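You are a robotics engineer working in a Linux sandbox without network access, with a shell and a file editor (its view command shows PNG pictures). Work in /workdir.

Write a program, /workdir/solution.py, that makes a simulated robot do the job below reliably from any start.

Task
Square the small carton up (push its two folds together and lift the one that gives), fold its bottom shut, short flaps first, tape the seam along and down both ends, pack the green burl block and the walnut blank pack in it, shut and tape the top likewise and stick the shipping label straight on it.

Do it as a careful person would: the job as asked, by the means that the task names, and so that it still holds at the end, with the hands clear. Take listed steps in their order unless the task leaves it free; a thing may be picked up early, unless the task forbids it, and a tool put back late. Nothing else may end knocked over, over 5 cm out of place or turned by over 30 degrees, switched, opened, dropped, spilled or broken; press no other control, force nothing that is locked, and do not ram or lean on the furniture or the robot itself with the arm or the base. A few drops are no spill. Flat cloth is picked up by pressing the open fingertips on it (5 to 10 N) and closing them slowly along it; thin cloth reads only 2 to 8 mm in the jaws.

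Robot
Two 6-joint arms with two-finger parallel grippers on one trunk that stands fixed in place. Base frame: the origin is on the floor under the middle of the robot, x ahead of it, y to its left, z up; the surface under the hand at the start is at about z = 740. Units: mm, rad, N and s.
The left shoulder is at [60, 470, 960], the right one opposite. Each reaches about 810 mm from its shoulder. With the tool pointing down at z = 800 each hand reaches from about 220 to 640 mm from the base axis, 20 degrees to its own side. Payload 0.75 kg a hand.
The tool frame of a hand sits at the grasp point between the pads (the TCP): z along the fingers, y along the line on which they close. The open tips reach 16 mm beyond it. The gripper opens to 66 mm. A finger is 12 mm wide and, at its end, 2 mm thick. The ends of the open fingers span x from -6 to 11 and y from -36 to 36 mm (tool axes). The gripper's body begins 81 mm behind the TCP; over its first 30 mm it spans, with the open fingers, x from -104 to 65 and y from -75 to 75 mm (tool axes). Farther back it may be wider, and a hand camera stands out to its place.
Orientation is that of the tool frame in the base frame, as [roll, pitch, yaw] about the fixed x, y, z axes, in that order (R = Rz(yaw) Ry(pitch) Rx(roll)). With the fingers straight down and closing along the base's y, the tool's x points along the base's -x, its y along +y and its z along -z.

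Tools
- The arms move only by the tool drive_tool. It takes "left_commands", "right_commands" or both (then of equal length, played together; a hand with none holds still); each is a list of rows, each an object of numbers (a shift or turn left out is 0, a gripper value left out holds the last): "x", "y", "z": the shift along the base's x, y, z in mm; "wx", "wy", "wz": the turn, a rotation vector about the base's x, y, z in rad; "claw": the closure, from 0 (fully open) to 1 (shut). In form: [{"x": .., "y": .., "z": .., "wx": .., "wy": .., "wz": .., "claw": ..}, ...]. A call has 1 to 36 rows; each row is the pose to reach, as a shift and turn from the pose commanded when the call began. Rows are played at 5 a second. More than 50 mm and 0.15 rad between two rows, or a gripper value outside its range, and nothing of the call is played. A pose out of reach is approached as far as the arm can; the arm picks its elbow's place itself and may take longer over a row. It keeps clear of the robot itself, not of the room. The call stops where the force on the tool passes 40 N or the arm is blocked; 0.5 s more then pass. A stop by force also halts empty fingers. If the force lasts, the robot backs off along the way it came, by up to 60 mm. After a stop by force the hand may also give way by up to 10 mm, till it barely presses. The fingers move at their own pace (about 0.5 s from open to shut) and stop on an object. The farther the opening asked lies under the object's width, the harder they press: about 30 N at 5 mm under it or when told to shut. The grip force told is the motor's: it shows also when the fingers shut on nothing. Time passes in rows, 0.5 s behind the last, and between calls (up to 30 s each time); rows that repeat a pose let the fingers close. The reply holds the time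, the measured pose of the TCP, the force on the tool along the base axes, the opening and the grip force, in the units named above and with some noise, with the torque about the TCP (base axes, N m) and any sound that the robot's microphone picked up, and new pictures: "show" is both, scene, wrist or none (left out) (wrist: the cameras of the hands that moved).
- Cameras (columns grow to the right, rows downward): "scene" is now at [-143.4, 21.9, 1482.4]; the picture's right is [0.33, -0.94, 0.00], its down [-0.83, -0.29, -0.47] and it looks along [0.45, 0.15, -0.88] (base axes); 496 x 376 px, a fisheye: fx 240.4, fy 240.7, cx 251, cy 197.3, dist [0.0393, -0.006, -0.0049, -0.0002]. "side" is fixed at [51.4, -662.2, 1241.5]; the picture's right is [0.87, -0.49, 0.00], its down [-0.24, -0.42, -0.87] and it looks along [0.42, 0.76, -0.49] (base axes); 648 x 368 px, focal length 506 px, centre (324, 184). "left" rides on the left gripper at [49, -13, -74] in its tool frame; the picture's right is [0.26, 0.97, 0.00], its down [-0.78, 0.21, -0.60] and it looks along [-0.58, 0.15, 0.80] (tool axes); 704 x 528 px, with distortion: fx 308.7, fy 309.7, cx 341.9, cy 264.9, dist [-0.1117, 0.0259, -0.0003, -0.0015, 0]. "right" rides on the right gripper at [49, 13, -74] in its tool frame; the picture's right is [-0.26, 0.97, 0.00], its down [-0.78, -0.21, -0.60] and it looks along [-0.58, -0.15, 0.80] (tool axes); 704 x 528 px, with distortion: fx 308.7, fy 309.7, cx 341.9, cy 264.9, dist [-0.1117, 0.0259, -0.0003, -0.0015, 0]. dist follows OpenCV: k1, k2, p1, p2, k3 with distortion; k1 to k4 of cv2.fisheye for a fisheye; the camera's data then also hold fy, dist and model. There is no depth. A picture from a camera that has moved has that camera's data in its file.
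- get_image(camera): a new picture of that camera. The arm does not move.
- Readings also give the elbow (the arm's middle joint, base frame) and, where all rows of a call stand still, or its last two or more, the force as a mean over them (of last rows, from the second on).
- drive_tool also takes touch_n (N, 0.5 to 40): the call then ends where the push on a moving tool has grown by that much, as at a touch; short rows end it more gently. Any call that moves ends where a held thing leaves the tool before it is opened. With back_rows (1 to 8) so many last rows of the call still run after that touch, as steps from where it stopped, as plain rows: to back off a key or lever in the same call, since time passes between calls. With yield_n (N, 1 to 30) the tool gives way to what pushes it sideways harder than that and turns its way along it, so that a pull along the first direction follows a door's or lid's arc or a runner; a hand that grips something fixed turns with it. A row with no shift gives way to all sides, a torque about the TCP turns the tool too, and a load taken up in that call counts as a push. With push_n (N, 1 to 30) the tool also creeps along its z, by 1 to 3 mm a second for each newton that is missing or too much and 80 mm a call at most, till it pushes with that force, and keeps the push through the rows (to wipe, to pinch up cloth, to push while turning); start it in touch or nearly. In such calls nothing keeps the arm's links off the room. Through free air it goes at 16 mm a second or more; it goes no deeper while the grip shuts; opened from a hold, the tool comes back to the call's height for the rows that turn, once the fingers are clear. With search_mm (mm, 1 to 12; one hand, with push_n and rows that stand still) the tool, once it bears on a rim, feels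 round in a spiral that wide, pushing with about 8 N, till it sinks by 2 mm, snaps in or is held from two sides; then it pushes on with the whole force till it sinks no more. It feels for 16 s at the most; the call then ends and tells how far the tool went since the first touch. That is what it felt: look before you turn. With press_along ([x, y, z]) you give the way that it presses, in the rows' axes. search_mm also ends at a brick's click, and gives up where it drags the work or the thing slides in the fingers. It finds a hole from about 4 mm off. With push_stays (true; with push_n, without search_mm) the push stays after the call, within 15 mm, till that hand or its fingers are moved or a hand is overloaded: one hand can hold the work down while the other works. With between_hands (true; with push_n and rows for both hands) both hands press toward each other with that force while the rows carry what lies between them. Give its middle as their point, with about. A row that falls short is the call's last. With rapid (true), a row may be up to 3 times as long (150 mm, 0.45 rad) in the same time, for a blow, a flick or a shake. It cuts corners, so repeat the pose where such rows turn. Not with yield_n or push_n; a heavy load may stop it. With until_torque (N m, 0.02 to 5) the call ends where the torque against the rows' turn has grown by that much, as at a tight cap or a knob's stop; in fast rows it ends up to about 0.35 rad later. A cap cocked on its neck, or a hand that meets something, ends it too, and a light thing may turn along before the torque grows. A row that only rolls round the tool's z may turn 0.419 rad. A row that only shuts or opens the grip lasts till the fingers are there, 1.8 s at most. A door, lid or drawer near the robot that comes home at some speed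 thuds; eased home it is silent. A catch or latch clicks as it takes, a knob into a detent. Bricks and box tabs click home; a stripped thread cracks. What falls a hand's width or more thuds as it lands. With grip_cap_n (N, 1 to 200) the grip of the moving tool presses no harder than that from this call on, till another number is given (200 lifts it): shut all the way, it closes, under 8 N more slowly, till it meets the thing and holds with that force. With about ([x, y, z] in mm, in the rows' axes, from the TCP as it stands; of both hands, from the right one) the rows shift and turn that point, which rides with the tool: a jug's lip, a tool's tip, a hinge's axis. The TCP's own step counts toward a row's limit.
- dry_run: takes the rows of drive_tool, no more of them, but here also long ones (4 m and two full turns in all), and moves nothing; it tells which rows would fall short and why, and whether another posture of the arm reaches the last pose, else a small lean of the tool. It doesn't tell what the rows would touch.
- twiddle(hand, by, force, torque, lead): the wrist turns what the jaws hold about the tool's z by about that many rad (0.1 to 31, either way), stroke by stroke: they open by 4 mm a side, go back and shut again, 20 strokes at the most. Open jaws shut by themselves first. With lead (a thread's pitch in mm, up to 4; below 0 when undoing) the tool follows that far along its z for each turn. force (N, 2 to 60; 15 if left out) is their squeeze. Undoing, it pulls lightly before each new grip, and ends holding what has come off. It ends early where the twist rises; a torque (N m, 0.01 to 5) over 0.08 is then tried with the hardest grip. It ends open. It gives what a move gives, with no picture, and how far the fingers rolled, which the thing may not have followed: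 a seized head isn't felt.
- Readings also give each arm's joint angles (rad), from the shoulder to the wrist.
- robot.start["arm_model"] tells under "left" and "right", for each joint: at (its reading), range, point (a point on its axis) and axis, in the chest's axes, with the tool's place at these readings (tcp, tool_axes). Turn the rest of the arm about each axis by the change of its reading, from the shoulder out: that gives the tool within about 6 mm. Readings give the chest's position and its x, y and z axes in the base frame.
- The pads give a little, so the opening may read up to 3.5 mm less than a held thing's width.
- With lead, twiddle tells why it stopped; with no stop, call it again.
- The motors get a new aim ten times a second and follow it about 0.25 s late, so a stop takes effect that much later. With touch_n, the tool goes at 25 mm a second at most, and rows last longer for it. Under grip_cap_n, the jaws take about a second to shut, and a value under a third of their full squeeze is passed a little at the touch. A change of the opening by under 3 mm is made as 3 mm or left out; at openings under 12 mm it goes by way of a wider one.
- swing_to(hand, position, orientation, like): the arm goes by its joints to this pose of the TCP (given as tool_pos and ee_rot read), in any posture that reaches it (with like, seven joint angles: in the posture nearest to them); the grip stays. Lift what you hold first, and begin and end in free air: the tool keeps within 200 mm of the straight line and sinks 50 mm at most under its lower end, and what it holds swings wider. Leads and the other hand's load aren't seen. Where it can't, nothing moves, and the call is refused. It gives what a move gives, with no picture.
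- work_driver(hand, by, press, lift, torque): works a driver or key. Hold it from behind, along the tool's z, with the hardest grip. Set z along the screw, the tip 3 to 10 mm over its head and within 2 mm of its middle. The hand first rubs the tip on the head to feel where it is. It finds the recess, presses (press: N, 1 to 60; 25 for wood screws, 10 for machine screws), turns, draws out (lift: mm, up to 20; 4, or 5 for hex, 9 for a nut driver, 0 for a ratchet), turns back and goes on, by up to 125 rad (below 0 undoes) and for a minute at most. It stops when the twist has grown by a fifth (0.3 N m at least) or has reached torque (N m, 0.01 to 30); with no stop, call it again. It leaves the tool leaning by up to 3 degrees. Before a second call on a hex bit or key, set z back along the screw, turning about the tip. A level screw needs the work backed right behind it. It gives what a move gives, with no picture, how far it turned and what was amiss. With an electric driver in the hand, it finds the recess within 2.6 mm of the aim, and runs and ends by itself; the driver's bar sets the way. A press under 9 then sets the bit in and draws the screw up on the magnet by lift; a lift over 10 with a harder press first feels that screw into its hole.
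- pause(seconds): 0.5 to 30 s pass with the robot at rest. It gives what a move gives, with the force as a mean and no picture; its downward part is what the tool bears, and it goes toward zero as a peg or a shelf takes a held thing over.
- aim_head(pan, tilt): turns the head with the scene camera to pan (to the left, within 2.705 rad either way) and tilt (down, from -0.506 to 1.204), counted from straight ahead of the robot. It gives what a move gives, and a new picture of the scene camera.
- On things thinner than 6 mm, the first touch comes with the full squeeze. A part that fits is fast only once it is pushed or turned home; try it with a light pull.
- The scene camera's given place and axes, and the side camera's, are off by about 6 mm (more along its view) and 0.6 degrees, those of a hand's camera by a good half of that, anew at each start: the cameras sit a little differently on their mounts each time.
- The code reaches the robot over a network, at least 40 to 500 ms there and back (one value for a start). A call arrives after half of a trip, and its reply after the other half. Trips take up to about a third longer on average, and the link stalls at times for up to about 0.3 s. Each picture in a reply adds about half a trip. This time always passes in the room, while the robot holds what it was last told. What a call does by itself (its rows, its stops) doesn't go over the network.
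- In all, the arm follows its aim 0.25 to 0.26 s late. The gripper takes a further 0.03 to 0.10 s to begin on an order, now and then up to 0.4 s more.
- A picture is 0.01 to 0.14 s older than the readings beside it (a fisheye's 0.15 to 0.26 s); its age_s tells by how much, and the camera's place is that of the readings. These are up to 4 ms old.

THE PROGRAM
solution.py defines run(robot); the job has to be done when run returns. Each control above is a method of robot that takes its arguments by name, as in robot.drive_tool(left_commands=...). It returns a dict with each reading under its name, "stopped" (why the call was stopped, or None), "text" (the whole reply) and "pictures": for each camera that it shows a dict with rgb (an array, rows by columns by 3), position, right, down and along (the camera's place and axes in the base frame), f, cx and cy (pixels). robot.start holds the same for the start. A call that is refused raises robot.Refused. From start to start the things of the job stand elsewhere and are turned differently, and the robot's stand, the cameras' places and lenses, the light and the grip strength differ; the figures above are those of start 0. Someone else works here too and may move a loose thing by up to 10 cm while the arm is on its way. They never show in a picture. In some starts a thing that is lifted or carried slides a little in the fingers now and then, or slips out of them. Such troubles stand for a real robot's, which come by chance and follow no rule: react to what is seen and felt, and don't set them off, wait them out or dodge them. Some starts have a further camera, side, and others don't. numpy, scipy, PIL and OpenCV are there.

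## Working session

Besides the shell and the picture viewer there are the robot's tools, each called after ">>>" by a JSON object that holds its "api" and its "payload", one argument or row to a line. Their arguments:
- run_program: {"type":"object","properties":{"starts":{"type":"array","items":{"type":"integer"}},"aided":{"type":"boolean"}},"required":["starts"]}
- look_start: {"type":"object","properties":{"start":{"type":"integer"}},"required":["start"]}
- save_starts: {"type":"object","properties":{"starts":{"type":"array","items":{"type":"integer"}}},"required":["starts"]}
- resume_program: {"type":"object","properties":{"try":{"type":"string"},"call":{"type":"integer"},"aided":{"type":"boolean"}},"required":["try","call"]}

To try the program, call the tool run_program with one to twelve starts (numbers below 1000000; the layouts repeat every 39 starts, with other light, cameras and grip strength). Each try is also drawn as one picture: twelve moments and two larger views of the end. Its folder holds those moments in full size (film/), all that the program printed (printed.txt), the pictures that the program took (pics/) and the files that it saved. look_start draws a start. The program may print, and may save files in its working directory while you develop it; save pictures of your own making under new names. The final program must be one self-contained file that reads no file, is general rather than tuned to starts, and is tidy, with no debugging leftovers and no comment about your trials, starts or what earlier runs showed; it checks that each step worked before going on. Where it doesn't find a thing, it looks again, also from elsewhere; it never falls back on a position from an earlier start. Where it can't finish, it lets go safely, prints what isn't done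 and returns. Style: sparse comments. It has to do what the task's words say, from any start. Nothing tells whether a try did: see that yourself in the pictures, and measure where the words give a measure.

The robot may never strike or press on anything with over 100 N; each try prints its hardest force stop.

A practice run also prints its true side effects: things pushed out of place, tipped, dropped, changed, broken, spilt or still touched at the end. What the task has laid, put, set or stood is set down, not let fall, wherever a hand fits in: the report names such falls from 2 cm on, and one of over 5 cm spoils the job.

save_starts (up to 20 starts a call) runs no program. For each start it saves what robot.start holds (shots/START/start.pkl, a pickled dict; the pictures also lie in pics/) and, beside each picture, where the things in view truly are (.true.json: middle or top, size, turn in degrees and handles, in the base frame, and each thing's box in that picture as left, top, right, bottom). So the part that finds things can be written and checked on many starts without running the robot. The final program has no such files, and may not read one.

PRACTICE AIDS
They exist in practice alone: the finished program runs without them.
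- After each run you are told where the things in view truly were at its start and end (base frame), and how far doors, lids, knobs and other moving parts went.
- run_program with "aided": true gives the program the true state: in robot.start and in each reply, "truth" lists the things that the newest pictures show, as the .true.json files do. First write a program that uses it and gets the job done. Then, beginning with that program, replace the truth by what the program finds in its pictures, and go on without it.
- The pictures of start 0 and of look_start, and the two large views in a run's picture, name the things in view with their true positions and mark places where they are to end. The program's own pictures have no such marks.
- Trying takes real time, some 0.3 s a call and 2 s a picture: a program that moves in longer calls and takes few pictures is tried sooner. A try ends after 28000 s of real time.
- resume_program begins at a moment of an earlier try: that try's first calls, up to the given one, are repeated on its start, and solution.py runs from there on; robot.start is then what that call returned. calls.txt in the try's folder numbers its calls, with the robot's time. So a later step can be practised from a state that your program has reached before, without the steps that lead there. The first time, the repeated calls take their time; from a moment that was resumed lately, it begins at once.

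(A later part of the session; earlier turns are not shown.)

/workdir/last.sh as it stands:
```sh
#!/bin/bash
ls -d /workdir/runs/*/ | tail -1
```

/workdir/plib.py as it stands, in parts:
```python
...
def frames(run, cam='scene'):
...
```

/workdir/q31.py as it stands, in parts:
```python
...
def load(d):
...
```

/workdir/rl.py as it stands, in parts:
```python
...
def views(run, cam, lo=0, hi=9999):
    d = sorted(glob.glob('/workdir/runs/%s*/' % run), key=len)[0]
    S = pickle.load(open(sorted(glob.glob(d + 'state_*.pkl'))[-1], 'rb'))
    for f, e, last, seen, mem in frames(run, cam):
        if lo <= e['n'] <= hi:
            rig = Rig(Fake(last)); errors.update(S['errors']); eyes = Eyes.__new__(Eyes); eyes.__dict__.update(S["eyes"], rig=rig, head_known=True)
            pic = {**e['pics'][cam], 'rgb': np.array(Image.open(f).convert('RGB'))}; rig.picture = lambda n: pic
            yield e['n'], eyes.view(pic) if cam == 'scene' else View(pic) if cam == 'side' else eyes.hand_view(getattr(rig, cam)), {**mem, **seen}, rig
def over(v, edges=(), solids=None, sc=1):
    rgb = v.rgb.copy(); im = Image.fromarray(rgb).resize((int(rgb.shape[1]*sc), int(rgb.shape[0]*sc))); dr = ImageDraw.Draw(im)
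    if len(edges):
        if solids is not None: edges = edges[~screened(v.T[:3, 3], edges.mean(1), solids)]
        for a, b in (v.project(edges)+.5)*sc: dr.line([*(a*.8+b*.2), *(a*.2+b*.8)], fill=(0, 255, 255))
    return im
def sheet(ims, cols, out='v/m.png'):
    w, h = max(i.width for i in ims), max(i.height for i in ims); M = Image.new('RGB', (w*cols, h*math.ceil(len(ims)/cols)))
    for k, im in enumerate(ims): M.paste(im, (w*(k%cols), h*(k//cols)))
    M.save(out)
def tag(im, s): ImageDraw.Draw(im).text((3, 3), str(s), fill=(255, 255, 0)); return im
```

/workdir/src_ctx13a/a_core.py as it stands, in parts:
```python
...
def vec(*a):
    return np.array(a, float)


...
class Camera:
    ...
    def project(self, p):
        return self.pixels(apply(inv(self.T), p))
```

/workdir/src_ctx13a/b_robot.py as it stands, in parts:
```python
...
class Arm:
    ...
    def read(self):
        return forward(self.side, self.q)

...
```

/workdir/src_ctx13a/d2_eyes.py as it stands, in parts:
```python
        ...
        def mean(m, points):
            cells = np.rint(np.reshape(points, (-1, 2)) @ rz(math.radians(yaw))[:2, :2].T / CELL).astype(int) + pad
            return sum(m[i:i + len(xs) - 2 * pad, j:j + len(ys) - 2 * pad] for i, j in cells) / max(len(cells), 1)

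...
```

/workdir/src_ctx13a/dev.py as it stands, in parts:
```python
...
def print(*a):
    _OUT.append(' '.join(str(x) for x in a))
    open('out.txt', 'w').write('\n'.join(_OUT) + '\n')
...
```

```bash
cd /workdir && sed -n '/== 9 /,$p' runs/088_start20/out.txt | grep -v 'slack\|load' | cut -c1-230 | head -70
```

```text
== 9 tape the top: call 277 t=589
   gun shows [40 100]
[289 t612] hover: ottom [365 -89 -32 90 -2 91 96 91 98] | roller [104 -9 39] lean 10 roll -2 | grip [-43 -16 31] phi 43 pry 1 g22 e[-3 0 1] F[-1 0 -4] M[-1 5 4]
   close [-0.2  1.7 -4.8  0.7  0.1 -1. ] 0.79
   sight [108 -7 40]
[299 t622] pressed: ottom [365 -89 -32 90 -2 91 96 91 98] | roller [126 -4 -68] lean 10 roll 0 | grip [-43 -15 31] phi 43 pry -2 g22 e[5 -2 -5] F[8 3 -4] M[-2 -82 11]
   close [ 0.   1.7 -4.9  0.7  0.  -0.9] 0.83
   sight [115 -4 -32]
[302 t627] edge: ottom [365 -89 -32 90 -2 91 96 91 98] | roller [103 -4 10] lean 12 roll -1 | grip [-45 -15 31] phi 43 pry -1 g22 e[-6 1 -13] F[1 1 -5] M[2 -2 -1]
   close [-0.4  1.7 -4.8  0.5  0.4 -1. ] 0.78
   sight [106 0 6]
[308 t632] on top: ottom [365 -89 -32 90 -2 91 96 91 98] | roller [98 -1 9] lean 11 roll 0 | grip [-44 -15 31] phi 42 pry 1 g22 e[1 2 -1] F[2 2 7] M[-12 54 5]
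   close [ 0.7  1.8 -5.4  1.2 -0.5 -0.5] 0.59
   sight [10 -8 10]
[312 t636] half: ottom [365 -89 -32 90 -2 91 96 91 98] | roller [2 3 10] lean 12 roll 3 | grip [-44 -15 30] phi 41 pry 2 g22 e[-1 2 0] F[1 1 6] M[-20 60 8]
[318 t650] near end: ottom [365 -89 -32 90 -2 91 96 91 98] | roller [-90 3 10] lean 7 roll 4 | grip [-44 -15 30] phi 41 pry 2 g22 e[-1 0 -1] F[0 1 4] M[-10 69 3]
[325 t664] seated: ottom [366 -91 -32 90 -2 91 96 91 97] | roller [-125 -8 -27] lean -53 roll 0 | grip [-41 -17 31] phi 38 pry 8 g24 e[-2 -1 -5] F[-11 2 -4] M[-3 126 -3]
[326 t667] near wall: ottom [366 -91 -32 90 -2 91 96 91 97] | roller [-125 -10 -72] lean -52 roll -1 | grip [-41 -17 30] phi 37 pry 8 g24 e[-1 -1 -1] F[-9 0 -3] M[-2 126 9]
  FAILED: the right hand can't reach [265. -39. 947.]
  [331] heard: snap
[341 t701] see ottom [365 -91 -31 91 0 126 100 71 98] 0.83 true ?
[345 t712] long90 | L e[-2 1 0] F[-6 9 22] g28 | R e[0 -2 0] F[-6 -9 21] g29 ottom [366 -91 -32 90 -2 91 95 91 96]
[346 t712] see ottom [351 -112 -33 89 0 90 90 89 90] 0.63 true ottom [366 -91 -32 90 -2 91 95 91 96]
[354 t732] see ottom [366 -90 -31 88 0 89 90 89 90] 0.87 true ottom [367 -89 -31 91 -2 91 95 91 96]
   gun shows [40 100]
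[366 t755] hover: ottom [367 -90 -31 91 -2 91 95 91 96] | roller [104 -11 37] lean 10 roll -3 | grip [-45 -15 31] phi 42 pry 1 g22 e[-2 0 0] F[-2 -2 -5] M[1 5 6]
   close [-13.7  19.9   3.8  -6.    0.3  -0.4] 0.51
   sight [108 -32 29]
  FAILED: the tape gun has shifted in the hand
[379 t781] see ottom [365 -89 -31 90 0 83 101 71 80] 0.74 true ?
[384 t793] long90 | L e[-1 3 0] F[-4 7 20] g28 | R e[-3 -3 0] F[-7 -8 22] g29 ottom [366 -90 -31 91 -2 91 94 91 95]
[385 t793] see ottom [364 -90 -32 90 0 90 90 89 90] 0.70 true ottom [366 -90 -31 91 -2 91 94 91 95]
[393 t807] see ottom [366 -89 -31 88 0 90 90 89 90] 0.77 true ottom [367 -89 -31 91 -2 91 94 90 95]
   gun shows [50 100]
[405 t832] hover: ottom [367 -89 -31 91 -2 91 94 90 95] | roller [104 -13 38] lean 10 roll -4 | grip [-45 -15 32] phi 42 pry 1 g22 e[-1 -1 2] F[-1 0 -4] M[4 1 0]
   close [ -4.  -18.6  -1.5   1.1   0.8  -1.4] 0.44
   sight [110 9 38]
[414 t841] pressed: ottom [367 -89 -31 91 -2 91 94 90 95] | roller [124 -23 -68] lean 11 roll 1 | grip [-45 -15 32] phi 41 pry -2 g22 e[4 -2 -4] F[6 1 -5] M[-3 -82 12]
   close [-0.  -0.5 -4.3  2.4 -0.4 -0.1] 0.44
   sight [109 4 -69]
[417 t848] edge: ottom [367 -89 -31 91 -2 91 94 90 95] | roller [112 -14 55] lean 12 roll -11 | grip [-46 -15 33] phi 43 pry -1 g22 e[-5 3 -10] F[1 0 -4] M[6 1 0]
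   close [  2.1 -22.2  -7.2   2.1  -0.7  -0.4] 0.46
   sight [118 11 56]
[421 t852] on top: ottom [367 -89 -31 91 -2 91 94 90 95] | roller [96 -25 11] lean 11 roll 2 | grip [-46 -15 33] phi 42 pry 1 g22 e[4 0 -1] F[2 1 6] M[-16 48 2]
   close [-14.4 -12.2   8.2   1.2   3.5  -1.1] 0.32
   sight None
[425 t856] half: ottom [367 -89 -31 91 -2 91 94 90 95] | roller [2 -30 10] lean 12 roll 1 | grip [-45 -15 32] phi 41 pry 1 g22 e[2 1 0] F[2 3 5] M[-10 50 -4]
[431 t869] near end: ottom [367 -89 -31 91 -2 91 94 90 94] | roller [-91 -33 10] lean 6 roll 1 | grip [-46 -15 32] phi 40 pry 1 g22 e[-1 -1 -1] F[1 1 4] M[9 56 -3]
[438 t884] seated: ottom [369 -91 -31 91 -2 90 93 90 94] | roller [-125 -39 -29] lean -53 roll -1 | grip [-44 -17 31] phi 39 pry 7 g24 e[-3 -1 -4] F[-11 2 -4] M[0 133 1]
[439 t887] near wall: ottom [369 -91 -31 91 -2 90 93 90 93] | roller [-123 -36 -72] lean -54 roll -0 | grip [-44 -18 32] phi 39 pry 7 g24 e[-1 0 0] F[-9 0 -3] M[6 136 16]
  FAILED: the right hand can't reach [249. -62. 950.]
[454 t921] see ottom [367 -90 -31 90 0 82 90 73 77] 0.74 true ?
[458 t932] long90 | L e[-2 2 -1] F[-5 10 21] g28 | R e[-2 -2 0] F[-8 -9 22] g29 ottom [369 -91 -31 91 -2 90 93 90 92]
[459 t932] see ottom [356 -106 -27 95 0 91 90 90 90] 0.65 true ottom [369 -91 -31 91 -2 90 93 90 92]
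[467 t947] see ottom [368 -91 -30 88 0 91 90 90 90] 0.82 true ottom [369 -90 -31 91 -2 90 92 90 92]
   gun shows [50 100]
[479 t972] hover: ottom [370 -91 -31 91 -2 90 92 90 92] | roller [104 -12 36] lean 10 roll -3 | grip [-46 -16 32] phi 42 pry 1 g22 e[-2 -2 2] F[-2 -2 -4] M[0 4 6]
   close [-14.9  17.9   5.9  -5.1   1.3   0. ] 0.46
   sight [107 -35 30]
  FAILED: the tape gun has shifted in the hand
[492 t998] see ottom [368 -90 -31 90 0 82 77 73 105] 0.74 true ?
[496 t1010] long90 | L e[-1 2 -1] F[-5 9 20] g29 | R e[-3 -1 0] F[-6 -8 21] g29 ottom [370 -91 -31 91 -2 90 92 90 92]
[497 t1010] see ottom [358 -103 -27 95 0 91 90 90 90] 0.67 true ottom [370 -91 -31 91 -2 90 92 90 92]
[505 t1024] see ottom [369 -90 -30 88 0 91 90 90 90] 0.84 true ottom [370 -90 -31 91 -2 90 92 90 92]
   gun shows [40 100]
[517 t1048] hover: ottom [370 -90 -31 91 -2 90 92 90 92] | roller [104 -13 32] lean 10 roll -4 | grip [-47 -15 33] phi 42 pry 0 g22 e[-3 0 -3] F[-2 -3 -5] M[-3 4 3]
   close [-14.8  18.    5.1  -5.5   1.2   0.2] 0.47
   sight [106 -36 26]
  FAILED: the tape gun has shifted in the hand
EXC Failed('the tape gun has shifted in the hand') [('run', 2289), ('attempt', 1709), ('attempt', 1704), ('tape', 2023)]
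```

```bash
cd /workdir && cat lt.py; for s in 27 32; do echo "## $s"; sed -n '/== 5 /,$p' runs/088_start$s/out.txt | grep -v 'slack\|load' | cut -c1-230 | head -12; done; python3 lt.py 133 146 088_start27 'red tape gun' | cut -c1-250;  python3 lt.py 144 158 088_start32 'red tape gun' | cut -c1-250
```

```text
import pickle,sys,subprocess,numpy as np
d=subprocess.getoutput('./last.sh') if len(sys.argv)<4 else subprocess.getoutput('ls -d runs/%s*'%sys.argv[3])
names=sys.argv[4:] or ['small carton','small carton left wall']
f=lambda a:str(np.round(a).astype(int).tolist()).replace(',','')
for e in pickle.load(open(d+'/log.pkl','rb')):
    r=e['reply']
    if int(sys.argv[1])<=e['n']<=int(sys.argv[2]) and e['name']!='get_image':
        T={t['name']:t for t in r.get('truth',[])}
        s=' '.join('%s %s'%(f(T[n]['centre']),T[n].get('now') if T[n].get('now') is not None else 'y%s t%s'%(T[n].get('yaw'),T[n].get('tilt'))) for n in names if n in T)
        print(e['n'],e['name'][:3],'L',f(r['left_tool_pos']),f(r['left_contact_force']),'R',f(r['right_tool_pos']),f(r['right_contact_force']),'g%d'%r['right_finger_gap'],s,(r.get('stopped') or '')[11:30])
## 27
== 5 tape the bottom: call 131 t=290
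   gun shows [60 100]
  [143] STOPPED stopped in row 1 (right hand): the held thing left the tool; the comma
  [143] heard: thud
  FAILED: the right hand lost what it held
[152 t332] see flaps [358 -114 -28 89 0 51 86 52 87] 0.80 true flaps [356 -115 -28 90 -1 54 88 53 87]
[156 t344] long90 | L e[-2 -2 0] F[-1 2 18] g28 | R e[1 0 0] F[-1 -1 16] g29 flaps [356 -115 -28 90 -1 90 90 90 90]
[157 t344] see flaps [353 -118 -31 86 0 91 90 90 90] 0.72 true flaps [356 -115 -28 90 -1 90 90 90 90]
[165 t359] see flaps [356 -118 -28 88 0 91 90 89 90] 0.78 true flaps [355 -117 -28 90 -1 91 97 91 97]
  retry: the right hand can't reach [ 489. -557.  853.]
  retry: the right hand can't reach [ 489. -557.  853.]
  retry: the right hand can't reach [ 489. -557.  853.]
## 32
== 5 tape the bottom: call 142 t=329
   gun shows [50 100]
  [153] STOPPED stopped in row 10 (right hand): the held thing left the tool; the comm
  [153] heard: thud
  retry: the right hand lost what it held
  the tape gun not seen at once
  FAILED: the tape gun can't be seen
[169 t381] see flaps [352 -114 -29 88 0 52 87 52 88] 0.77 true flaps [351 -115 -30 89 -1 53 88 53 88]
[173 t394] long90 | L e[-3 -2 0] F[-4 5 22] g28 | R e[-1 0 0] F[-3 -5 16] g28 flaps [351 -116 -29 89 -1 90 91 90 91]
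[174 t394] see flaps [350 -119 -32 89 0 90 90 89 90] 0.73 true flaps [351 -115 -29 89 -1 90 91 90 91]
[182 t409] see flaps [350 -118 -30 88 0 91 90 89 90] 0.75 true flaps [350 -118 -29 89 -1 91 91 91 95]
  the tape gun not seen at once
134 dri L [290 -85 936] [1 1 21] R [483 -564 857] [-3 -1 1] g65 [469 -603 769] y-125.0 t0 
136 dri L [290 -85 936] [1 1 22] R [270 -419 1092] [1 0 0] g65 [469 -603 769] y-125.0 t0 
138 dri L [290 -85 936] [0 1 22] R [483 -562 859] [-3 0 1] g65 [469 -603 769] y-125.0 t0 
139 dri L [290 -85 936] [0 1 22] R [482 -565 780] [-3 0 -1] g59 [469 -603 769] y-125.0 t0 
140 dri L [290 -85 936] [1 -1 21] R [483 -565 778] [-1 0 4] g22 [472 -605 769] y-126.0 t0 
141 dri L [290 -85 936] [0 1 23] R [462 -589 920] [4 -2 -4] g21 [464 -620 885] y-125.0 t58 
142 dri L [290 -86 936] [0 2 22] R [447 -612 1100] [0 2 -6] g22 [461 -630 953] y-107.0 t88 
143 dri L [290 -86 939] [-1 3 6] R [452 -606 1102] [-1 1 1] g0 [695 -646 769] y134.0 t0 row 1 (right hand):
144 dri L [291 -84 936] [2 -2 16] R [452 -606 1102] [-1 1 0] g0 [695 -646 769] y134.0 t0 
145 dri L [291 -84 936] [2 -2 15] R [452 -606 1102] [0 1 0] g40 [695 -646 769] y134.0 t0 
146 dri L [291 -84 936] [4 -2 16] R [430 -640 1218] [-3 3 -3] g40  
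145 dri L [288 -82 937] [0 0 21] R [482 -528 851] [-3 0 0] g66 [476 -573 769] y-124.0 t0 
147 dri L [288 -82 937] [0 1 21] R [267 -419 1091] [2 -1 2] g66 [476 -573 769] y-124.0 t0 
149 dri L [288 -82 937] [0 0 21] R [481 -529 852] [-3 -1 0] g66 [476 -573 769] y-124.0 t0 
150 dri L [288 -82 937] [1 0 22] R [481 -530 772] [-3 0 1] g59 [476 -573 769] y-124.0 t0 
151 dri L [288 -82 937] [2 0 20] R [482 -531 772] [-2 1 2] g21 [474 -572 769] y-123.0 t0 
152 dri L [288 -83 937] [1 0 22] R [462 -558 920] [2 -1 -4] g21 [464 -587 886] y-124.0 t58 
153 dri L [288 -84 940] [-1 2 6] R [447 -583 1102] [0 -1 0] g0 [542 -628 789] y155.0 t90 row 10 (right hand)
154 dri L [286 -83 937] [3 -1 16] R [447 -583 1102] [0 1 0] g0 [542 -628 789] y155.0 t90 
155 dri L [287 -83 937] [1 0 14] R [446 -584 1170] [-1 2 -2] g56 [542 -628 789] y155.0 t90 
156 dri L [287 -82 937] [1 0 15] R [266 -420 1092] [2 -1 2] g56 [542 -628 789] y155.0 t90 
157 swi L [287 -82 937] [2 0 15] R [266 -418 1091] [1 1 1] g56 [542 -628 789] y155.0 t90 
```

```bash
cd /workdir && cat > q49.py <<'EOF'
import pickle,glob,numpy as np
f=lambda a:str(np.round(a).astype(int).tolist()).replace(',','')
for d in sorted(glob.glob('runs/*/log.pkl')):
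    try: L=pickle.load(open(d,'rb'))
    except Exception: continue
    prev=None
    for i,e in enumerate(L):
        r=e.get('reply',{})
        s=r.get('stopped') or ''
        if 'left the tool' in s:
            side='right' if 'right hand' in s else 'left'
            before=next((x['reply'] for x in L[i-1::-1] if 'left_tool_pos' in x['reply']),None)
            if before is None or before[side+'_grasp_force']<5 and r[side+'_finger_gap']>5: continue
            if r[side+'_finger_gap']>3: continue
            def g(rr,n): 
                t=next((t for t in rr.get('truth',[]) if t['name']==n),None)
                return '-' if t is None else '%s y%d t%d'%(f(t['centre']),t['yaw'],t['tilt'])
            ns=['red tape gun'] if side=='right' else ['green burl block','walnut blank pack']
            print(d.split('/')[1],e.get('n'),side,'t%.0f'%r['time_s'],'g%.0f'%before[side+'_finger_gap'],f(r[side+'_tool_pos']),*(g(before,n)+' -> '+g(r,n) for n in ns),[v for k,v in r.items() if 'heard' in k])
EOF
python3 q49.py; sed -n '/== 5 /,/== 6/p' runs/088_start22/out.txt | grep -v 'slack\|load\|close\|sight' | cut -c1-200 | sed -n '9,30p'
```

```text
071_start32 134 right t325 g22 [461 -533 855] [456 -569 769] y-126 t0 -> [454 -556 769] y-125 t0 []
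073_start12 100 right t226 g22 [462 -616 1104] [481 -623 885] y-113 t57 -> - ['thud']
079_start3 272 right t579 g26 [286 -155 1077] [277 -174 1007] y-134 t49 -> [285 -309 873] y-159 t102 []
088_start22 219 right t480 g22 [460 -578 1127] [212 -187 1125] y122 t92 -> - ['thud']
088_start27 143 right t315 g22 [452 -606 1102] [461 -630 953] y-107 t88 -> [695 -646 769] y134 t0 ['thud']
088_start32 153 right t352 g22 [447 -583 1102] [464 -587 886] y-124 t58 -> [542 -628 789] y155 t90 ['thud']
088_start35 181 right t414 g22 [454 -564 845] [460 -601 769] y-111 t0 -> [460 -596 769] y-111 t0 []
088_start35 362 right t828 g22 [532 -348 1074] [462 -620 1056] y-154 t88 -> - ['thud']
088_start35 404 right t913 g22 [477 -582 909] [484 -598 769] y-127 t0 -> [485 -550 769] y-140 t0 []
[213 t461] seated: flaps [351 -123 -28 88 -1 90 90 90 90] | roller [-125 10 -21] lean -55 roll 1 | grip [-44 -21 33] phi 48 pry 6 g23 e[-1 3 -5] F[-11 2 -4] M[-7 136 11]
[214 t464] near wall: flaps [352 -123 -27 88 -1 90 90 90 90] | roller [-125 7 -64] lean -54 roll 1 | grip [-44 -22 33] phi 48 pry 6 g23 e[1 1 0] F[-9 0 -3] M[-13 127 2]
  [215] heard: snap
  rips [1, 3, 1]
  [219] STOPPED stopped in row 16 (right hand): the held thing left the tool; the comm
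  [219] heard: thud
  FAILED: the right hand lost what it held
[227 t493] see flaps [351 -120 -28 87 0 34 88 55 81] 0.70 true flaps [352 -121 -27 88 -2 90 90 90 90]
[231 t506] long90 | L e[0 1 -1] F[-2 7 21] g28 | R e[-1 -1 0] F[-5 -4 17] g29 flaps [353 -120 -27 88 -1 90 90 90 90]
[232 t506] see flaps [360 -109 -19 100 0 90 90 90 90] 0.66 true flaps [353 -120 -27 88 -1 90 90 90 90]
[240 t521] see flaps [352 -123 -27 87 0 89 90 90 90] 0.74 true flaps [352 -123 -27 88 -1 90 90 90 90]
   gun shows [0 0]
   gun shows [60 100]
[265 t581] hover: flaps [352 -124 -27 88 -1 90 90 90 90] | roller [105 -8 38] lean 10 roll -2 | grip [-41 -16 33] phi 43 pry 0 g22 e[-3 0 0] F[-3 -2 -7] M[-3 5 7]
[275 t592] pressed: flaps [352 -124 -27 88 -1 90 90 90 90] | roller [126 4 -66] lean 10 roll 0 | grip [-41 -15 34] phi 43 pry -3 g22 e[3 0 -5] F[7 2 -3] M[-7 -76 8]
[278 t596] edge: flaps [352 -124 -27 88 -1 90 90 90 90] | roller [121 2 3] lean 8 roll 0 | grip [-41 -15 33] phi 45 pry -5 g22 e[2 -1 -10] F[3 2 -3] M[9 -21 0]
[284 t602] on top: flaps [352 -124 -27 88 -1 90 90 90 90] | roller [102 -18 11] lean 10 roll 1 | grip [-42 -16 34] phi 43 pry 0 g22 e[1 0 0] F[4 2 5] M[-17 44 3]
  [285] heard: snap
[288 t607] half: flaps [351 -124 -27 88 -1 90 90 90 90] | roller [11 -20 10] lean 10 roll 1 | grip [-42 -16 34] phi 43 pry 1 g22 e[2 0 1] F[2 1 5] M[-22 53 2]
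[295 t622] near end: flaps [350 -126 -27 88 -1 90 90 90 90] | roller [-84 -19 10] lean 6 roll 1 | grip [-42 -17 33] phi 43 pry 1 g22 e[-1 -1 0] F[1 1 4] M[-20 47 4]
[300 t636] seated: flaps [352 -126 -27 88 -1 90 90 90 90] | roller [-123 -14 -20] lean -55 roll 2 | grip [-44 -22 34] phi 44 pry 6 g23 e[-1 0 -3] F[-9 2 -4] M[-1 122 9]
[301 t638] near wall: flaps [353 -126 -27 88 -1 90 90 90 90] | roller [-124 -19 -65] lean -54 roll 0 | grip [-44 -21 33] phi 43 pry 7 g24 e[2 0 1] F[-8 0 -2] M[-7 118 4]
```

```bash
cd /workdir && cat > q50.py <<'EOF'
from rl import *
ims=[]
for run,n in (('088_start32',158),('088_start27',166)):
    for k,v,tr,rig in views(run,'scene',n,n+2):
        ims.append(tag(over(v,sc=1.6),k)); print(tr['red tape gun']); break
sheet(ims,2)
EOF
python3 q50.py; ls runs/088_start32/film
```

```text
{'name': 'red tape gun', 'centre': [542.0, -628.0, 789.0], 'size': [307.0, 125.0, 58.0], 'yaw': 155.0, 'tilt': 90, 'foot_top_z': [676.0, 903.0], 'handles': [[626.0, -668.0, 772.0]]}
{'name': 'red tape gun', 'centre': [695.0, -646.0, 769.0], 'size': [307.0, 125.0, 58.0], 'yaw': 134.0, 'tilt': 0, 'foot_top_z': [740.0, 798.0], 'handles': [[772.0, -701.0, 769.0]]}
00_0s.png
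01_67s.png
02_137s.png
03_235s.png
04_330s.png
05_381s.png
06_444s.png
07_468s.png
08_519s.png
09_526s.png
10_577s.png
11_598s.png
```

View /workdir/v/m.png

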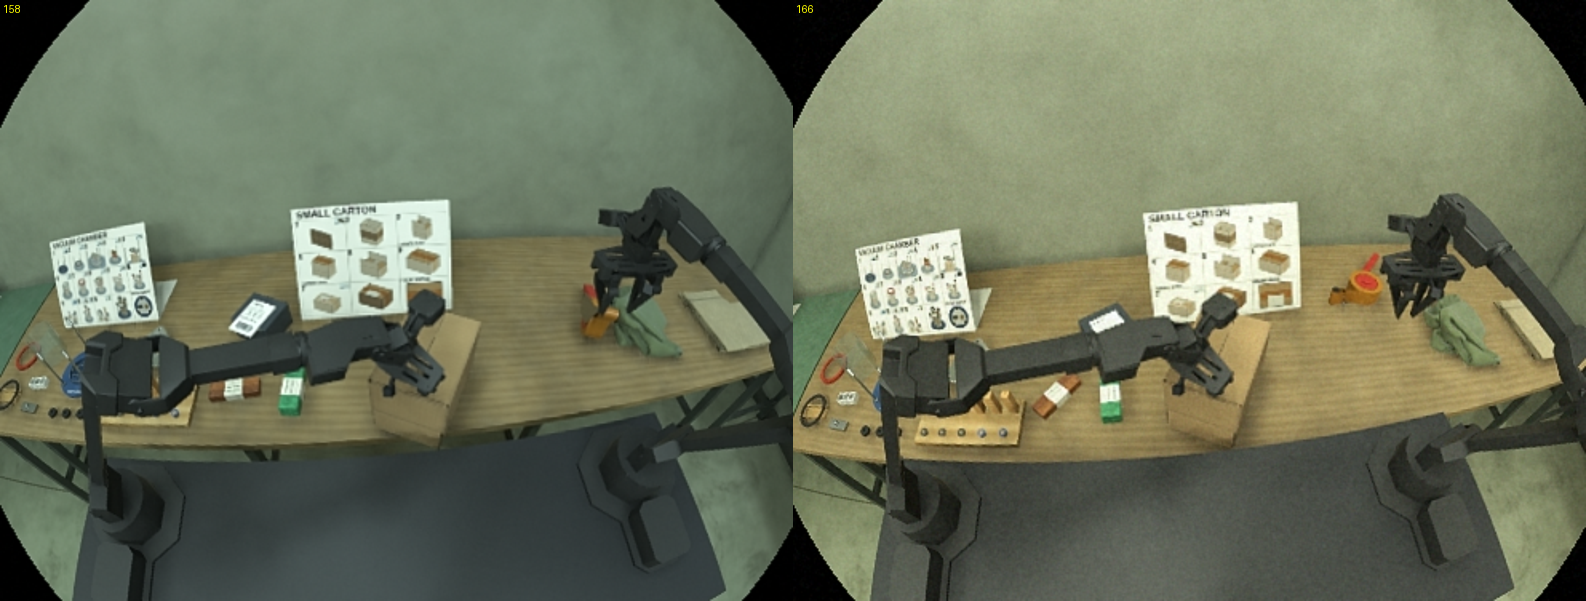

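```bash
cd /workdir && cat tp.py; python3 tp.py 088; grep -h '   close' runs/088*/out.txt runs/083*/out.txt | python3 -c "
import sys,re,numpy as np
np.set_printoptions(precision=1,suppress=True,linewidth=200)
A=np.array([[float(x) for x in re.findall(r'-?\d+\.\d*',l)] for l in sys.stdin])
print(len(A)); G=A[A[:,6]>0.65]; print(len(G),G.mean(0),G.std(0),np.abs(G).max(0)); print(np.histogram(A[:,6],np.arange(0.2,1.01,0.1)))"
```

```text
import re,sys,glob
for pat in sys.argv[1:]:
  for f in sorted(glob.glob(f'runs/{pat}*/out.txt')):
    s=open(f).read()
    for m in re.finditer(r'\[(\d+) t\d+\] hover:(.*?)(?=\] hover:|== \d|\Z)',s,re.S):
        t=m[0]; out=[f.split('/')[1].replace('_start','/'),m[1]]
        g=re.search(r'grip (\[.*?\])',t); out.append(g[1] if g else '')
        l=re.findall(r'load \S+ at (\S+)',t); out.append('wall %.0f'%(138-float(l[-1])) if l else '')
        for k in ('pressed','on top','half','near end','seated','near wall'):
            r=re.search(k+r':.*?roller (\[.*?\]).*? e\[(\S+) ',t)
            if r: out.append(r[1]+r[2])
        out+=re.findall(r'rips (\[.*?\])',t)+re.findall(r'  tape (.*)',t)
        print(*out)
088/12 172 [-41 -13 31] wall 116 [126 -5 -67]5 [99 -3 11]1 [5 1 11]1 [-86 1 10]0 [-125 -9 -26]-2 [-125 -11 -74]0 [2, 2, 1] 1.00 1.00 1.00
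088/12 323 [-42 -14 30] wall 115 [125 2 -70]3 [97 4 9]1 [3 3 9]0 [-89 6 9]-1 [-125 6 -23]-3 [-124 8 -66]-2 [2, 3, 1] 0.83 1.00 1.00
088/14 143 [-40 -13 29] wall 119 [125 -5 -66]4 [97 -4 11]3 [2 -2 10]2 [-90 -1 10]1 [-124 -4 -25]-2 [-125 -8 -74]0 [2, 3, 1] 1.00 1.00 1.00
088/14 296 [-40 -14 29] wall 118 [127 3 -68]3 [100 5 10]4 [5 2 10]1 [-86 4 10]2 [-126 -5 -33]-3 [-125 -9 -76]0 [2, 3, 1] 1.00 1.00 1.00
088/20 145 [-46 -16 32] wall 119 [126 2 -67]5 [100 5 9]3 [5 1 11]2 [-87 5 11]0 [-125 10 -24]-2 [-124 12 -66]-1 [2, 3, 1] 1.00 1.00 1.00
088/20 289 [-43 -16 31] wall 117 [126 -4 -68]5 [98 -1 9]1 [2 3 10]-1 [-90 3 10]-1 [-125 -8 -27]-2 [-125 -10 -72]-1
088/20 405 [-45 -15 32] wall 119 [124 -23 -68]4 [96 -25 11]4 [2 -30 10]2 [-91 -33 10]-1 [-125 -39 -29]-3 [-123 -36 -72]-1
088/20 517 [-47 -15 33] 
088/22 178 [-41 -16 33] wall 117 [126 2 -66]2 [103 -2 11]2 [7 0 11]0 [-81 3 11]0 [-125 10 -21]-1 [-125 7 -64]1 [1, 3, 1]
088/22 429 [-46 -16 34] wall 114 [127 -3 -70]3 [98 0 9]2 [1 -1 10]-1 [-90 -2 9]-1 [-126 -17 -32]-2 [-125 -20 -76]1 [2, 3, 1] 1.00 1.00 1.00
088/23 142 [-43 -17 33] wall 111 [123 -6 -70]6 [100 -3 11]0 [5 0 11]0 [-86 -4 11]-1 [-124 -12 -26]-2 [-124 -14 -75]1 [2, 2, 1] 1.00 1.00 1.00
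088/23 292 [-39 -17 32] wall 114 [126 3 -67]5 [97 9 10]2 [3 2 10]0 [-86 2 10]0 [-125 9 -25]-1 [-125 7 -66]-1 [2, 3, 1] 1.00 1.00 1.00
088/29 141 [-36 -13 31] wall 107 [125 -1 -70]6 [93 -6 11]1 [-7 -6 11]-1 [-97 -8 10]0 [-126 -23 -34]-1 [-127 -28 -82]0 [2, 3, 0] 1.00 1.00 1.00
088/29 292 [-38 -13 32] wall 110 [125 1 -69]2 [121 1 3]11 [-5 -10 11]-8 [-96 -9 11]-2 [-128 -33 -43]-3 [-128 -32 -83]-3 [2, 2, 0] 0.83 0.55 1.00
088/35 197 [-45 -13 31] wall 119 [126 6 -56]4 [97 -3 10]2 [4 -2 10]3 [-90 2 10]-1 [-124 12 -25]-2 [-124 12 -69]-1 [2, 3, 1] 1.00 1.00 1.00
088/35 417 [-41 -14 29] wall 121 [125 2 -63]4 [100 -1 9]0 [2 0 10]1 [-87 -5 10]0 [-124 -8 -26]-2 [-123 -7 -68]0 [2, 3, 1] 1.00 1.00 1.00
088/9 168 [-40 -15 31] wall 120 [126 3 -62]7 [105 -5 11]4 [7 0 11]2 [-84 3 11]1 [-124 6 -20]-3 [-125 8 -66]-2 [2, 3, 1] 1.00 1.00 1.00
088/9 320 [-42 -15 30] wall 119 [125 -1 -69]9 [98 1 9]4 [4 0 9]1 [-87 0 10]2 [-125 -4 -25]-3 [-124 -3 -65]-2 [2, 2, 1] 0.92 1.00 1.00
124
73 [-1.4  1.7 -2.3  0.3  0.2  0.   0.8] [5.6 2.2 1.2 0.7 0.5 0.6 0. ] [13.7  7.1  5.7  2.2  1.2  1.3  0.9]
(array([ 1,  8, 16, 25,  1, 44, 29,  0]), array([0.2, 0.3, 0.4, 0.5, 0.6, 0.7, 0.8, 0.9, 1. ]))
```

```bash
cd /workdir && for d in runs/088*; do echo -n "${d#runs/} "; grep '   close' $d/out.txt | sed -E 's/.*\[ *(-?[0-9]+)\.[0-9]* +(-?[0-9]+)\..*\] /\1,\2:/' | tr '\n' ' '; echo; done; grep calibrated runs/088*/out.txt | sed 's/runs.088_start//; s/.out.txt:  calibrated//'; sed -n '/== 9 /,/FAILED/p' runs/088_start29/out.txt | cut -c1-200
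```

```text
088_start12 -8,0:0.85 -8,0:0.86 -8,0:0.78 -2,1:0.56 1,3:0.78 1,3:0.81 1,3:0.73 -9,3:0.59 
088_start14 -4,-1:0.85 4,-1:0.85 3,-1:0.80 2,-0:0.53 -5,2:0.81 4,2:0.78 -5,2:0.81 4,1:0.50 
088_start20 -0,0:0.81 -0,0:0.82 -1,0:0.81 -0,0:0.58 -0,1:0.79 0,1:0.83 -0,1:0.78 0,1:0.59 -13,19:0.51 -4,-18:0.44 -0,-0:0.44 2,-22:0.46 -14,-12:0.32 -14,17:0.46 -14,18:0.47 
088_start22 3,1:0.80 4,1:0.77 4,1:0.76 -2,2:0.56 -2,2:0.43 -2,2:0.38 19,-15:0.42 -1,4:0.35 -6,5:0.81 -1,5:0.74 -8,5:0.82 -1,5:0.51 
088_start23 -9,-0:0.86 -9,-0:0.79 -9,-0:0.78 -10,-0:0.57 -7,2:0.81 -7,2:0.81 -4,1:0.72 -3,-0:0.58 
088_start27 
088_start29 1,1:0.80 -6,0:0.81 -7,0:0.71 -8,0:0.51 -6,3:0.80 1,3:0.79 2,3:0.80 2,3:0.76 -4,3:0.56 4,4:0.53 -4,3:0.58 0,-25:0.40 
088_start32 
088_start35 0,2:0.77 -1,1:0.82 -1,2:0.77 -8,4:0.57 -0,4:0.76 1,4:0.76 -0,4:0.74 -1,4:0.57 
088_start9 4,1:0.77 3,0:0.78 3,0:0.77 -2,1:0.55 2,4:0.77 2,4:0.78 2,4:0.75 2,4:0.56 
12 left [ 0.1  0.2  0.1  1.9 -2.9 -0.3] [-2.6  6.9  5.1] [ 2.   0.  -2.6] [30 31 34 28 50] [33 37 50 33 56]
12 right [-0.3  0.   0.   0.  -1.7 -4.7] [-3.   2.5  0.2] [4.5 3.2 2.3] [52 46 44 29 48] [63 47 52 34 64]
14 left [ 1.1  1.1 -0.4 -4.4 -0.6  1.6] [-1.2 -3.7  9.1] [ 1.   3.2 -2.7] [28 28 34 40 33] [35 32 44 44 45]
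14 right [ 0.8  0.1 -0.1  0.8 -2.9  2.7] [-0.1 -9.4  2.8] [0.7 0.2 2.4] [38 50 35 44 59] [43 53 41 49 65]
20 left [ 0.6  1.3 -1.2 -3.5  1.9 -0.9] [-0.1 -1.1  3. ] [-0.8 -1.1 -1.7] [27 41 35 32 44] [37 44 43 38 56]
20 right [ 0.2  0.1 -0.1 -1.3  1.7 -2. ] [6.4 1.  1.2] [ 0.1 -0.3 -6.4] [52 65 64 16 50] [62 73 81 26 67]
22 left [-0.   0.1  0.   2.1  1.4 -1.4] [13.   5.5  1. ] [-1.8  0.8  5. ] [25 33 29 19 38] [31 37 38 26 47]
22 right [ 1.5  0.4 -0.3 -4.6 -3.  -2.7] [-11.3   1.4  -0. ] [ 1.8  0.1 -0.6] [51 45 55 22 29] [63 53 73 28 39]
23 left [ 0.3 -0.3 -0.1  0.3 -0.3 -1.6] [0.5 3.4 0.8] [ 1.6  0.4 -4.1] [32 37 40 54 44] [36 45 51 64 54]
23 right [ 0.6  0.1  0.1 -1.3  1.8  3.4] [ 7.9 -0.   1.2] [ 0.7 -1.4 -2.7] [61 66 67 26 57] [69 72 77 26 64]
27 left [-1.5 -0.1  0.   2.5 -0.  -1.6] [-5.9 -0.2  1.5] [ 2.5 -0.6 -2. ] [30 26 36 21 44] [34 38 44 32 48]
27 right [ 0.8 -0.2 -0.3  0.2 -3.4 -2.5] [-6.1 -6.4 -0. ] [-0.6 -4.2 -5.3] [59 56 57 31 50] [68 64 66 37 60]
29 left [ 0.1  0.4 -0.4  0.4 -2.8 -0.8] [-8.3  5.1  2.9] [ 1.2  1.  -2.4] [37 40 37 45 51] [38 46 49 48 65]
29 right [ 0.6  0.2  0.2 -1.5 -1.6 -0.8] [-0.9  1.1  1.1] [1.5 0.2 5. ] [66 54 62 29 57] [70 60 73 29 63]
32 left [-0.5  0.1 -0.2  2.1  0.1 -2.2] [2.6 2.9 1.7] [-0.4  0.1  6.6] [37 34 47 39 45] [41 40 55 44 52]
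32 right [ 0.6 -0.2 -0.2 -0.4 -1.7  2.2] [-1.9 -3.6 -0.4] [ 0.4 -2.4 -6.5] [55 53 60 34 51] [59 61 73 34 59]
35 left [-0.   0.2 -0.4  1.3  0.1  0.4] [5.9 6.9 4.1] [ 1.4 -2.9 -5.4] [28 36 41 22 49] [40 46 57 29 58]
35 right [ 0.6  0.2 -0.1 -0.8  0.5  0.1] [ 6.4 -1.5  1. ] [ 0.8  0.5 -1.7] [55 39 41 33 44] [59 39 53 39 59]
9 left [ 0.5 -0.1  0.3 -0.1 -2.5  0.9] [-0.7  3.   1.8] [ 0.3 -0.1  4.6] [31 31 29 31 56] [33 40 42 41 63]
9 right [-0.8  0.1 -0.4  1.9 -0.9 -0.6] [-3.3 -0.5 -0.2] [0.7 2.1 1.7] [56 62 62 33 53] [63 68 74 37 67]
== 9 tape the top: call 283 t=604
   gun shows [70 100]
[292 t623] hover: ottom [365 -89 -33 88 -2 91 98 90 94] | roller [104 -9 41] lean 9 roll -2 | grip [-38 -13 32] phi 43 pry -0 g22 e[-2 2 -1] F[0 0 -2] M[-6 4 1]
   close [-6.5  3.6 -2.6 -0.3 -0.1  1.2] 0.80
   sight [110 -11 42]
     load 0.0 at 0.0
     load 0.1 at 5.0
     load 0.7 at 10.0
     load 1.3 at 15.0
     load 2.1 at 20.0
     load 4.6 at 14.1
     load 4.0 at 16.0
     load 4.2 at 19.4
     load 4.2 at 22.3
     load 4.3 at 25.2
     load 4.8 at 27.8
[304 t634] pressed: ottom [365 -89 -33 88 -2 91 98 90 94] | roller [125 1 -69] lean 6 roll -0 | grip [-39 -14 32] phi 44 pry -7 g23 e[2 0 -4] F[8 2 -4] M[-5 -78 7]
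   close [ 1.9  3.6 -2.6 -0.3  0.5  0.9] 0.79
   sight [110 -4 -24]
[307 t640] edge: ottom [365 -89 -33 88 -2 91 98 90 94] | roller [118 3 4] lean 5 roll -1 | grip [-39 -13 32] phi 44 pry -7 g24 e[2 -1 -8] F[3 1 -4] M[1 -24 -1]
   close [ 2.3  3.6 -2.7 -0.3  0.4  0.8] 0.80
   sight [100 0 13]
     slack -1.0+12.1 F [4 0 0]
     slack 7.0+5.0 F [4 -2 4]
     slack 12.0+0.2 F [3 -2 5]
[312 t644] on top: ottom [365 -89 -33 88 -2 91 98 90 94] | roller [121 1 3] lean 5 roll -0 | grip [-39 -14 32] phi 42 pry -4 g22 e[11 -1 2] F[4 0 5] M[-5 -34 0]
   close [ 2.2  3.5 -2.8 -0.2  0.4  0.8] 0.76
   sight None
     slack -1.0+-6.5 F [13 -2 6]
  [316] heard: snap
     slack -7.5+1.0 F [-2 1 -3]
[316 t649] half: ottom [365 -90 -33 88 -2 91 98 90 94] | roller [-5 -10 11] lean 9 roll -5 | grip [-42 -14 32] phi 39 pry 1 g22 e[-8 2 1] F[-2 0 -3] M[3 -1 -8]
     slack -6.0+6.9 F [-4 8 27]
     slack 0.9+0.1 F [-5 11 30]
     slack -1.0+1.3 F [2 1 2]
[322 t662] near end: ottom [365 -90 -33 88 -2 90 90 90 90] | roller [-96 -9 11] lean 6 roll -5 | grip [-42 -13 32] phi 38 pry 1 g22 e[-2 1 -1] F[1 2 2] M[12 46 0]
     slack -1.0+16.4 F [-5 6 -6]
     slack 7.0+12.8 F [-5 7 -4]
     slack 15.0+8.9 F [-6 7 -4]
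     slack 23.0+5.4 F [-7 8 -4]
  [330] heard: snap
     slack 28.4+2.5 F [-8 9 -4]
     slack 30.8+0.1 F [-9 8 -4]
[331 t679] seated: ottom [367 -91 -33 88 -2 90 90 90 90] | roller [-128 -33 -43] lean -49 roll -13 | grip [-46 -13 30] phi 31 pry 12 g26 e[-3 0 -6] F[-11 2 -4] M[1 119 -12]
[332 t682] near wall: ottom [367 -91 -33 88 -2 90 90 90 90] | roller [-128 -32 -83] lean -48 roll -12 | grip [-46 -14 30] phi 30 pry 12 g27 e[-3 1 3] F[-10 -1 0] M[-13 98 -20]
  rips [2, 2, 0]
[346 t714] see ottom [364 -90 -33 86 0 92 90 91 90] 0.69 true ottom [368 -91 -33 88 -2 90 90 90 90]
  tape 0.83 0.55 1.00
  FAILED: the tape doesn't cover the seam and both ends
```

```bash
cd /workdir && cat > q51.py <<'EOF'
from rl import *
import sys,re
ims=[]
for run in sys.argv[1:]:
    s=open(f'runs/{run}/out.txt').read()
    for m in re.finditer(r'\[(\d+) t\d+\] see .*\n  tape (.*)',s):
        n=int(m[1])
        for k,v,tr,rig in views(run,'scene',n,n):
            u,w=v.project(vec(350,-100,880)).astype(int)
            ims.append(tag(Image.fromarray(v.rgb).crop((u-55,w-55,u+55,w+55)).resize((264,264),Image.BICUBIC),run[9:]+' '+m[2]))
        for k,v,tr,rig in views(run,'right',n,n+5):
            ims.append(over(v).crop((44,0,308,264)))
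sheet(ims,6)
EOF
python3 q51.py 088_start29 088_start22 088_start12 088_start9
```

```text
(no output)
```

View /workdir/v/m.png

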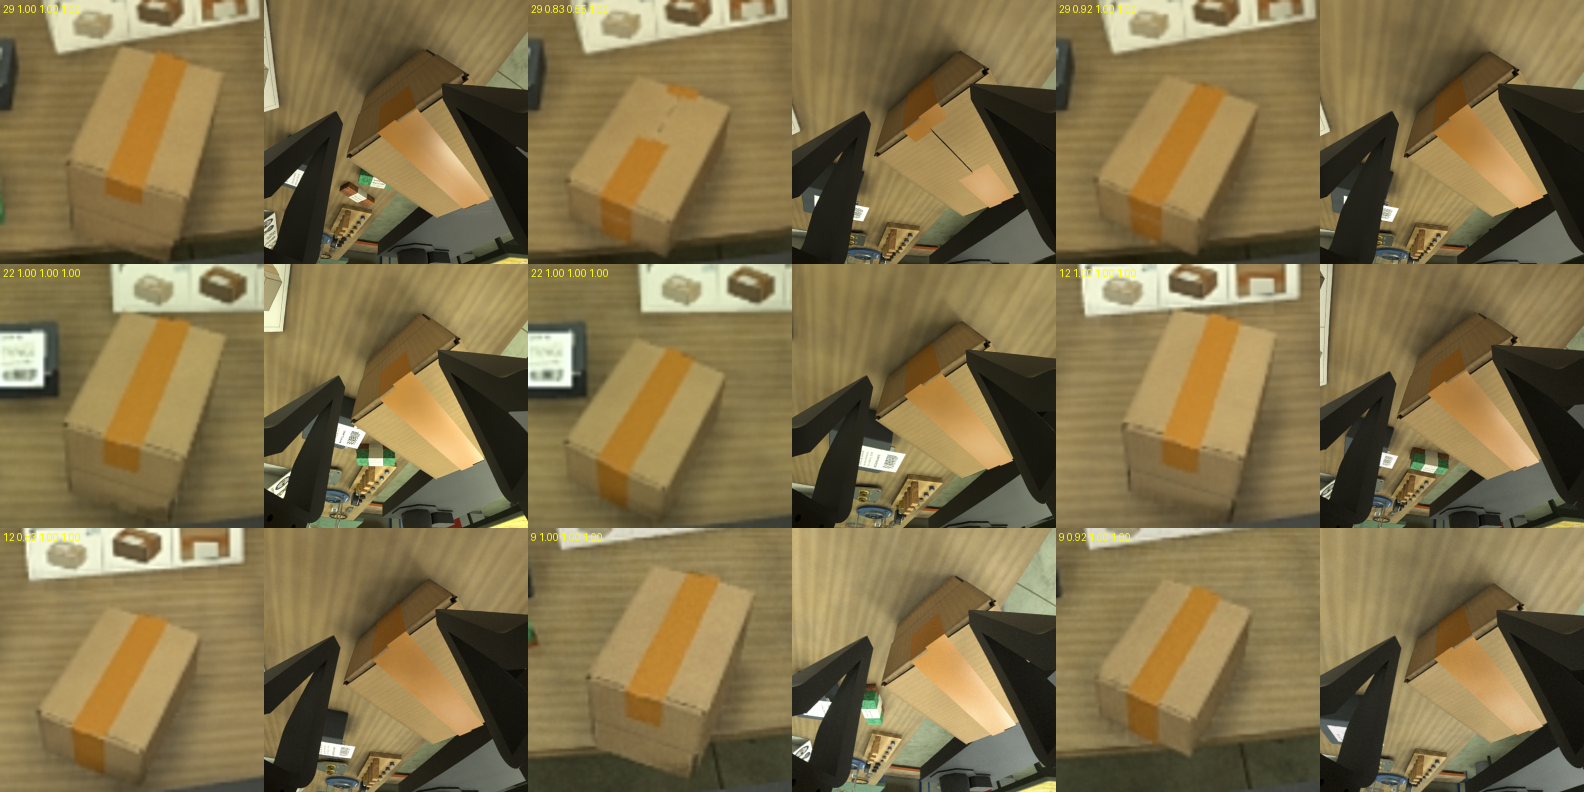

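```bash
cd /workdir && cat > q52.py <<'EOF'
from rl import *
ims=[]
for k,v,tr,rig in views('088_start32','scene',156,166):
    u,w=v.project(vec(542,-628,789)).astype(int); ims.append(tag(Image.fromarray(v.rgb).crop((u-40,w-40,u+40,w+40)).resize((320,320),Image.BICUBIC),k))
ims=ims[1:3]
for k,v,tr,rig in views('088_start27','scene',166,166):
    u,w=v.project(vec(695,-646,789)).astype(int); ims.append(tag(Image.fromarray(v.rgb).crop((u-40,w-40,u+40,w+40)).resize((320,320),Image.BICUBIC),k))
for k,v,tr,rig in views('088_start27','scene',132,134):
    u,w=v.project(vec(469,-603,789)).astype(int); ims.append(tag(Image.fromarray(v.rgb).crop((u-40,w-40,u+40,w+40)).resize((320,320),Image.BICUBIC),k))
for cam,run,n in (('right','088_start27',135),('right','088_start27',39),('left','088_start29',305)):
  for f,e,*_ in frames(run,cam):
    if abs(e['n']-n)<2: ims.append(Image.open(f).convert('RGB').resize((427,320))); break
ims.append(Image.open('runs/088_start32/film/05_381s.png').convert('RGB').resize((427,320)))
sheet(ims,4)
EOF
python3 q52.py
```

```text
(no output)
```

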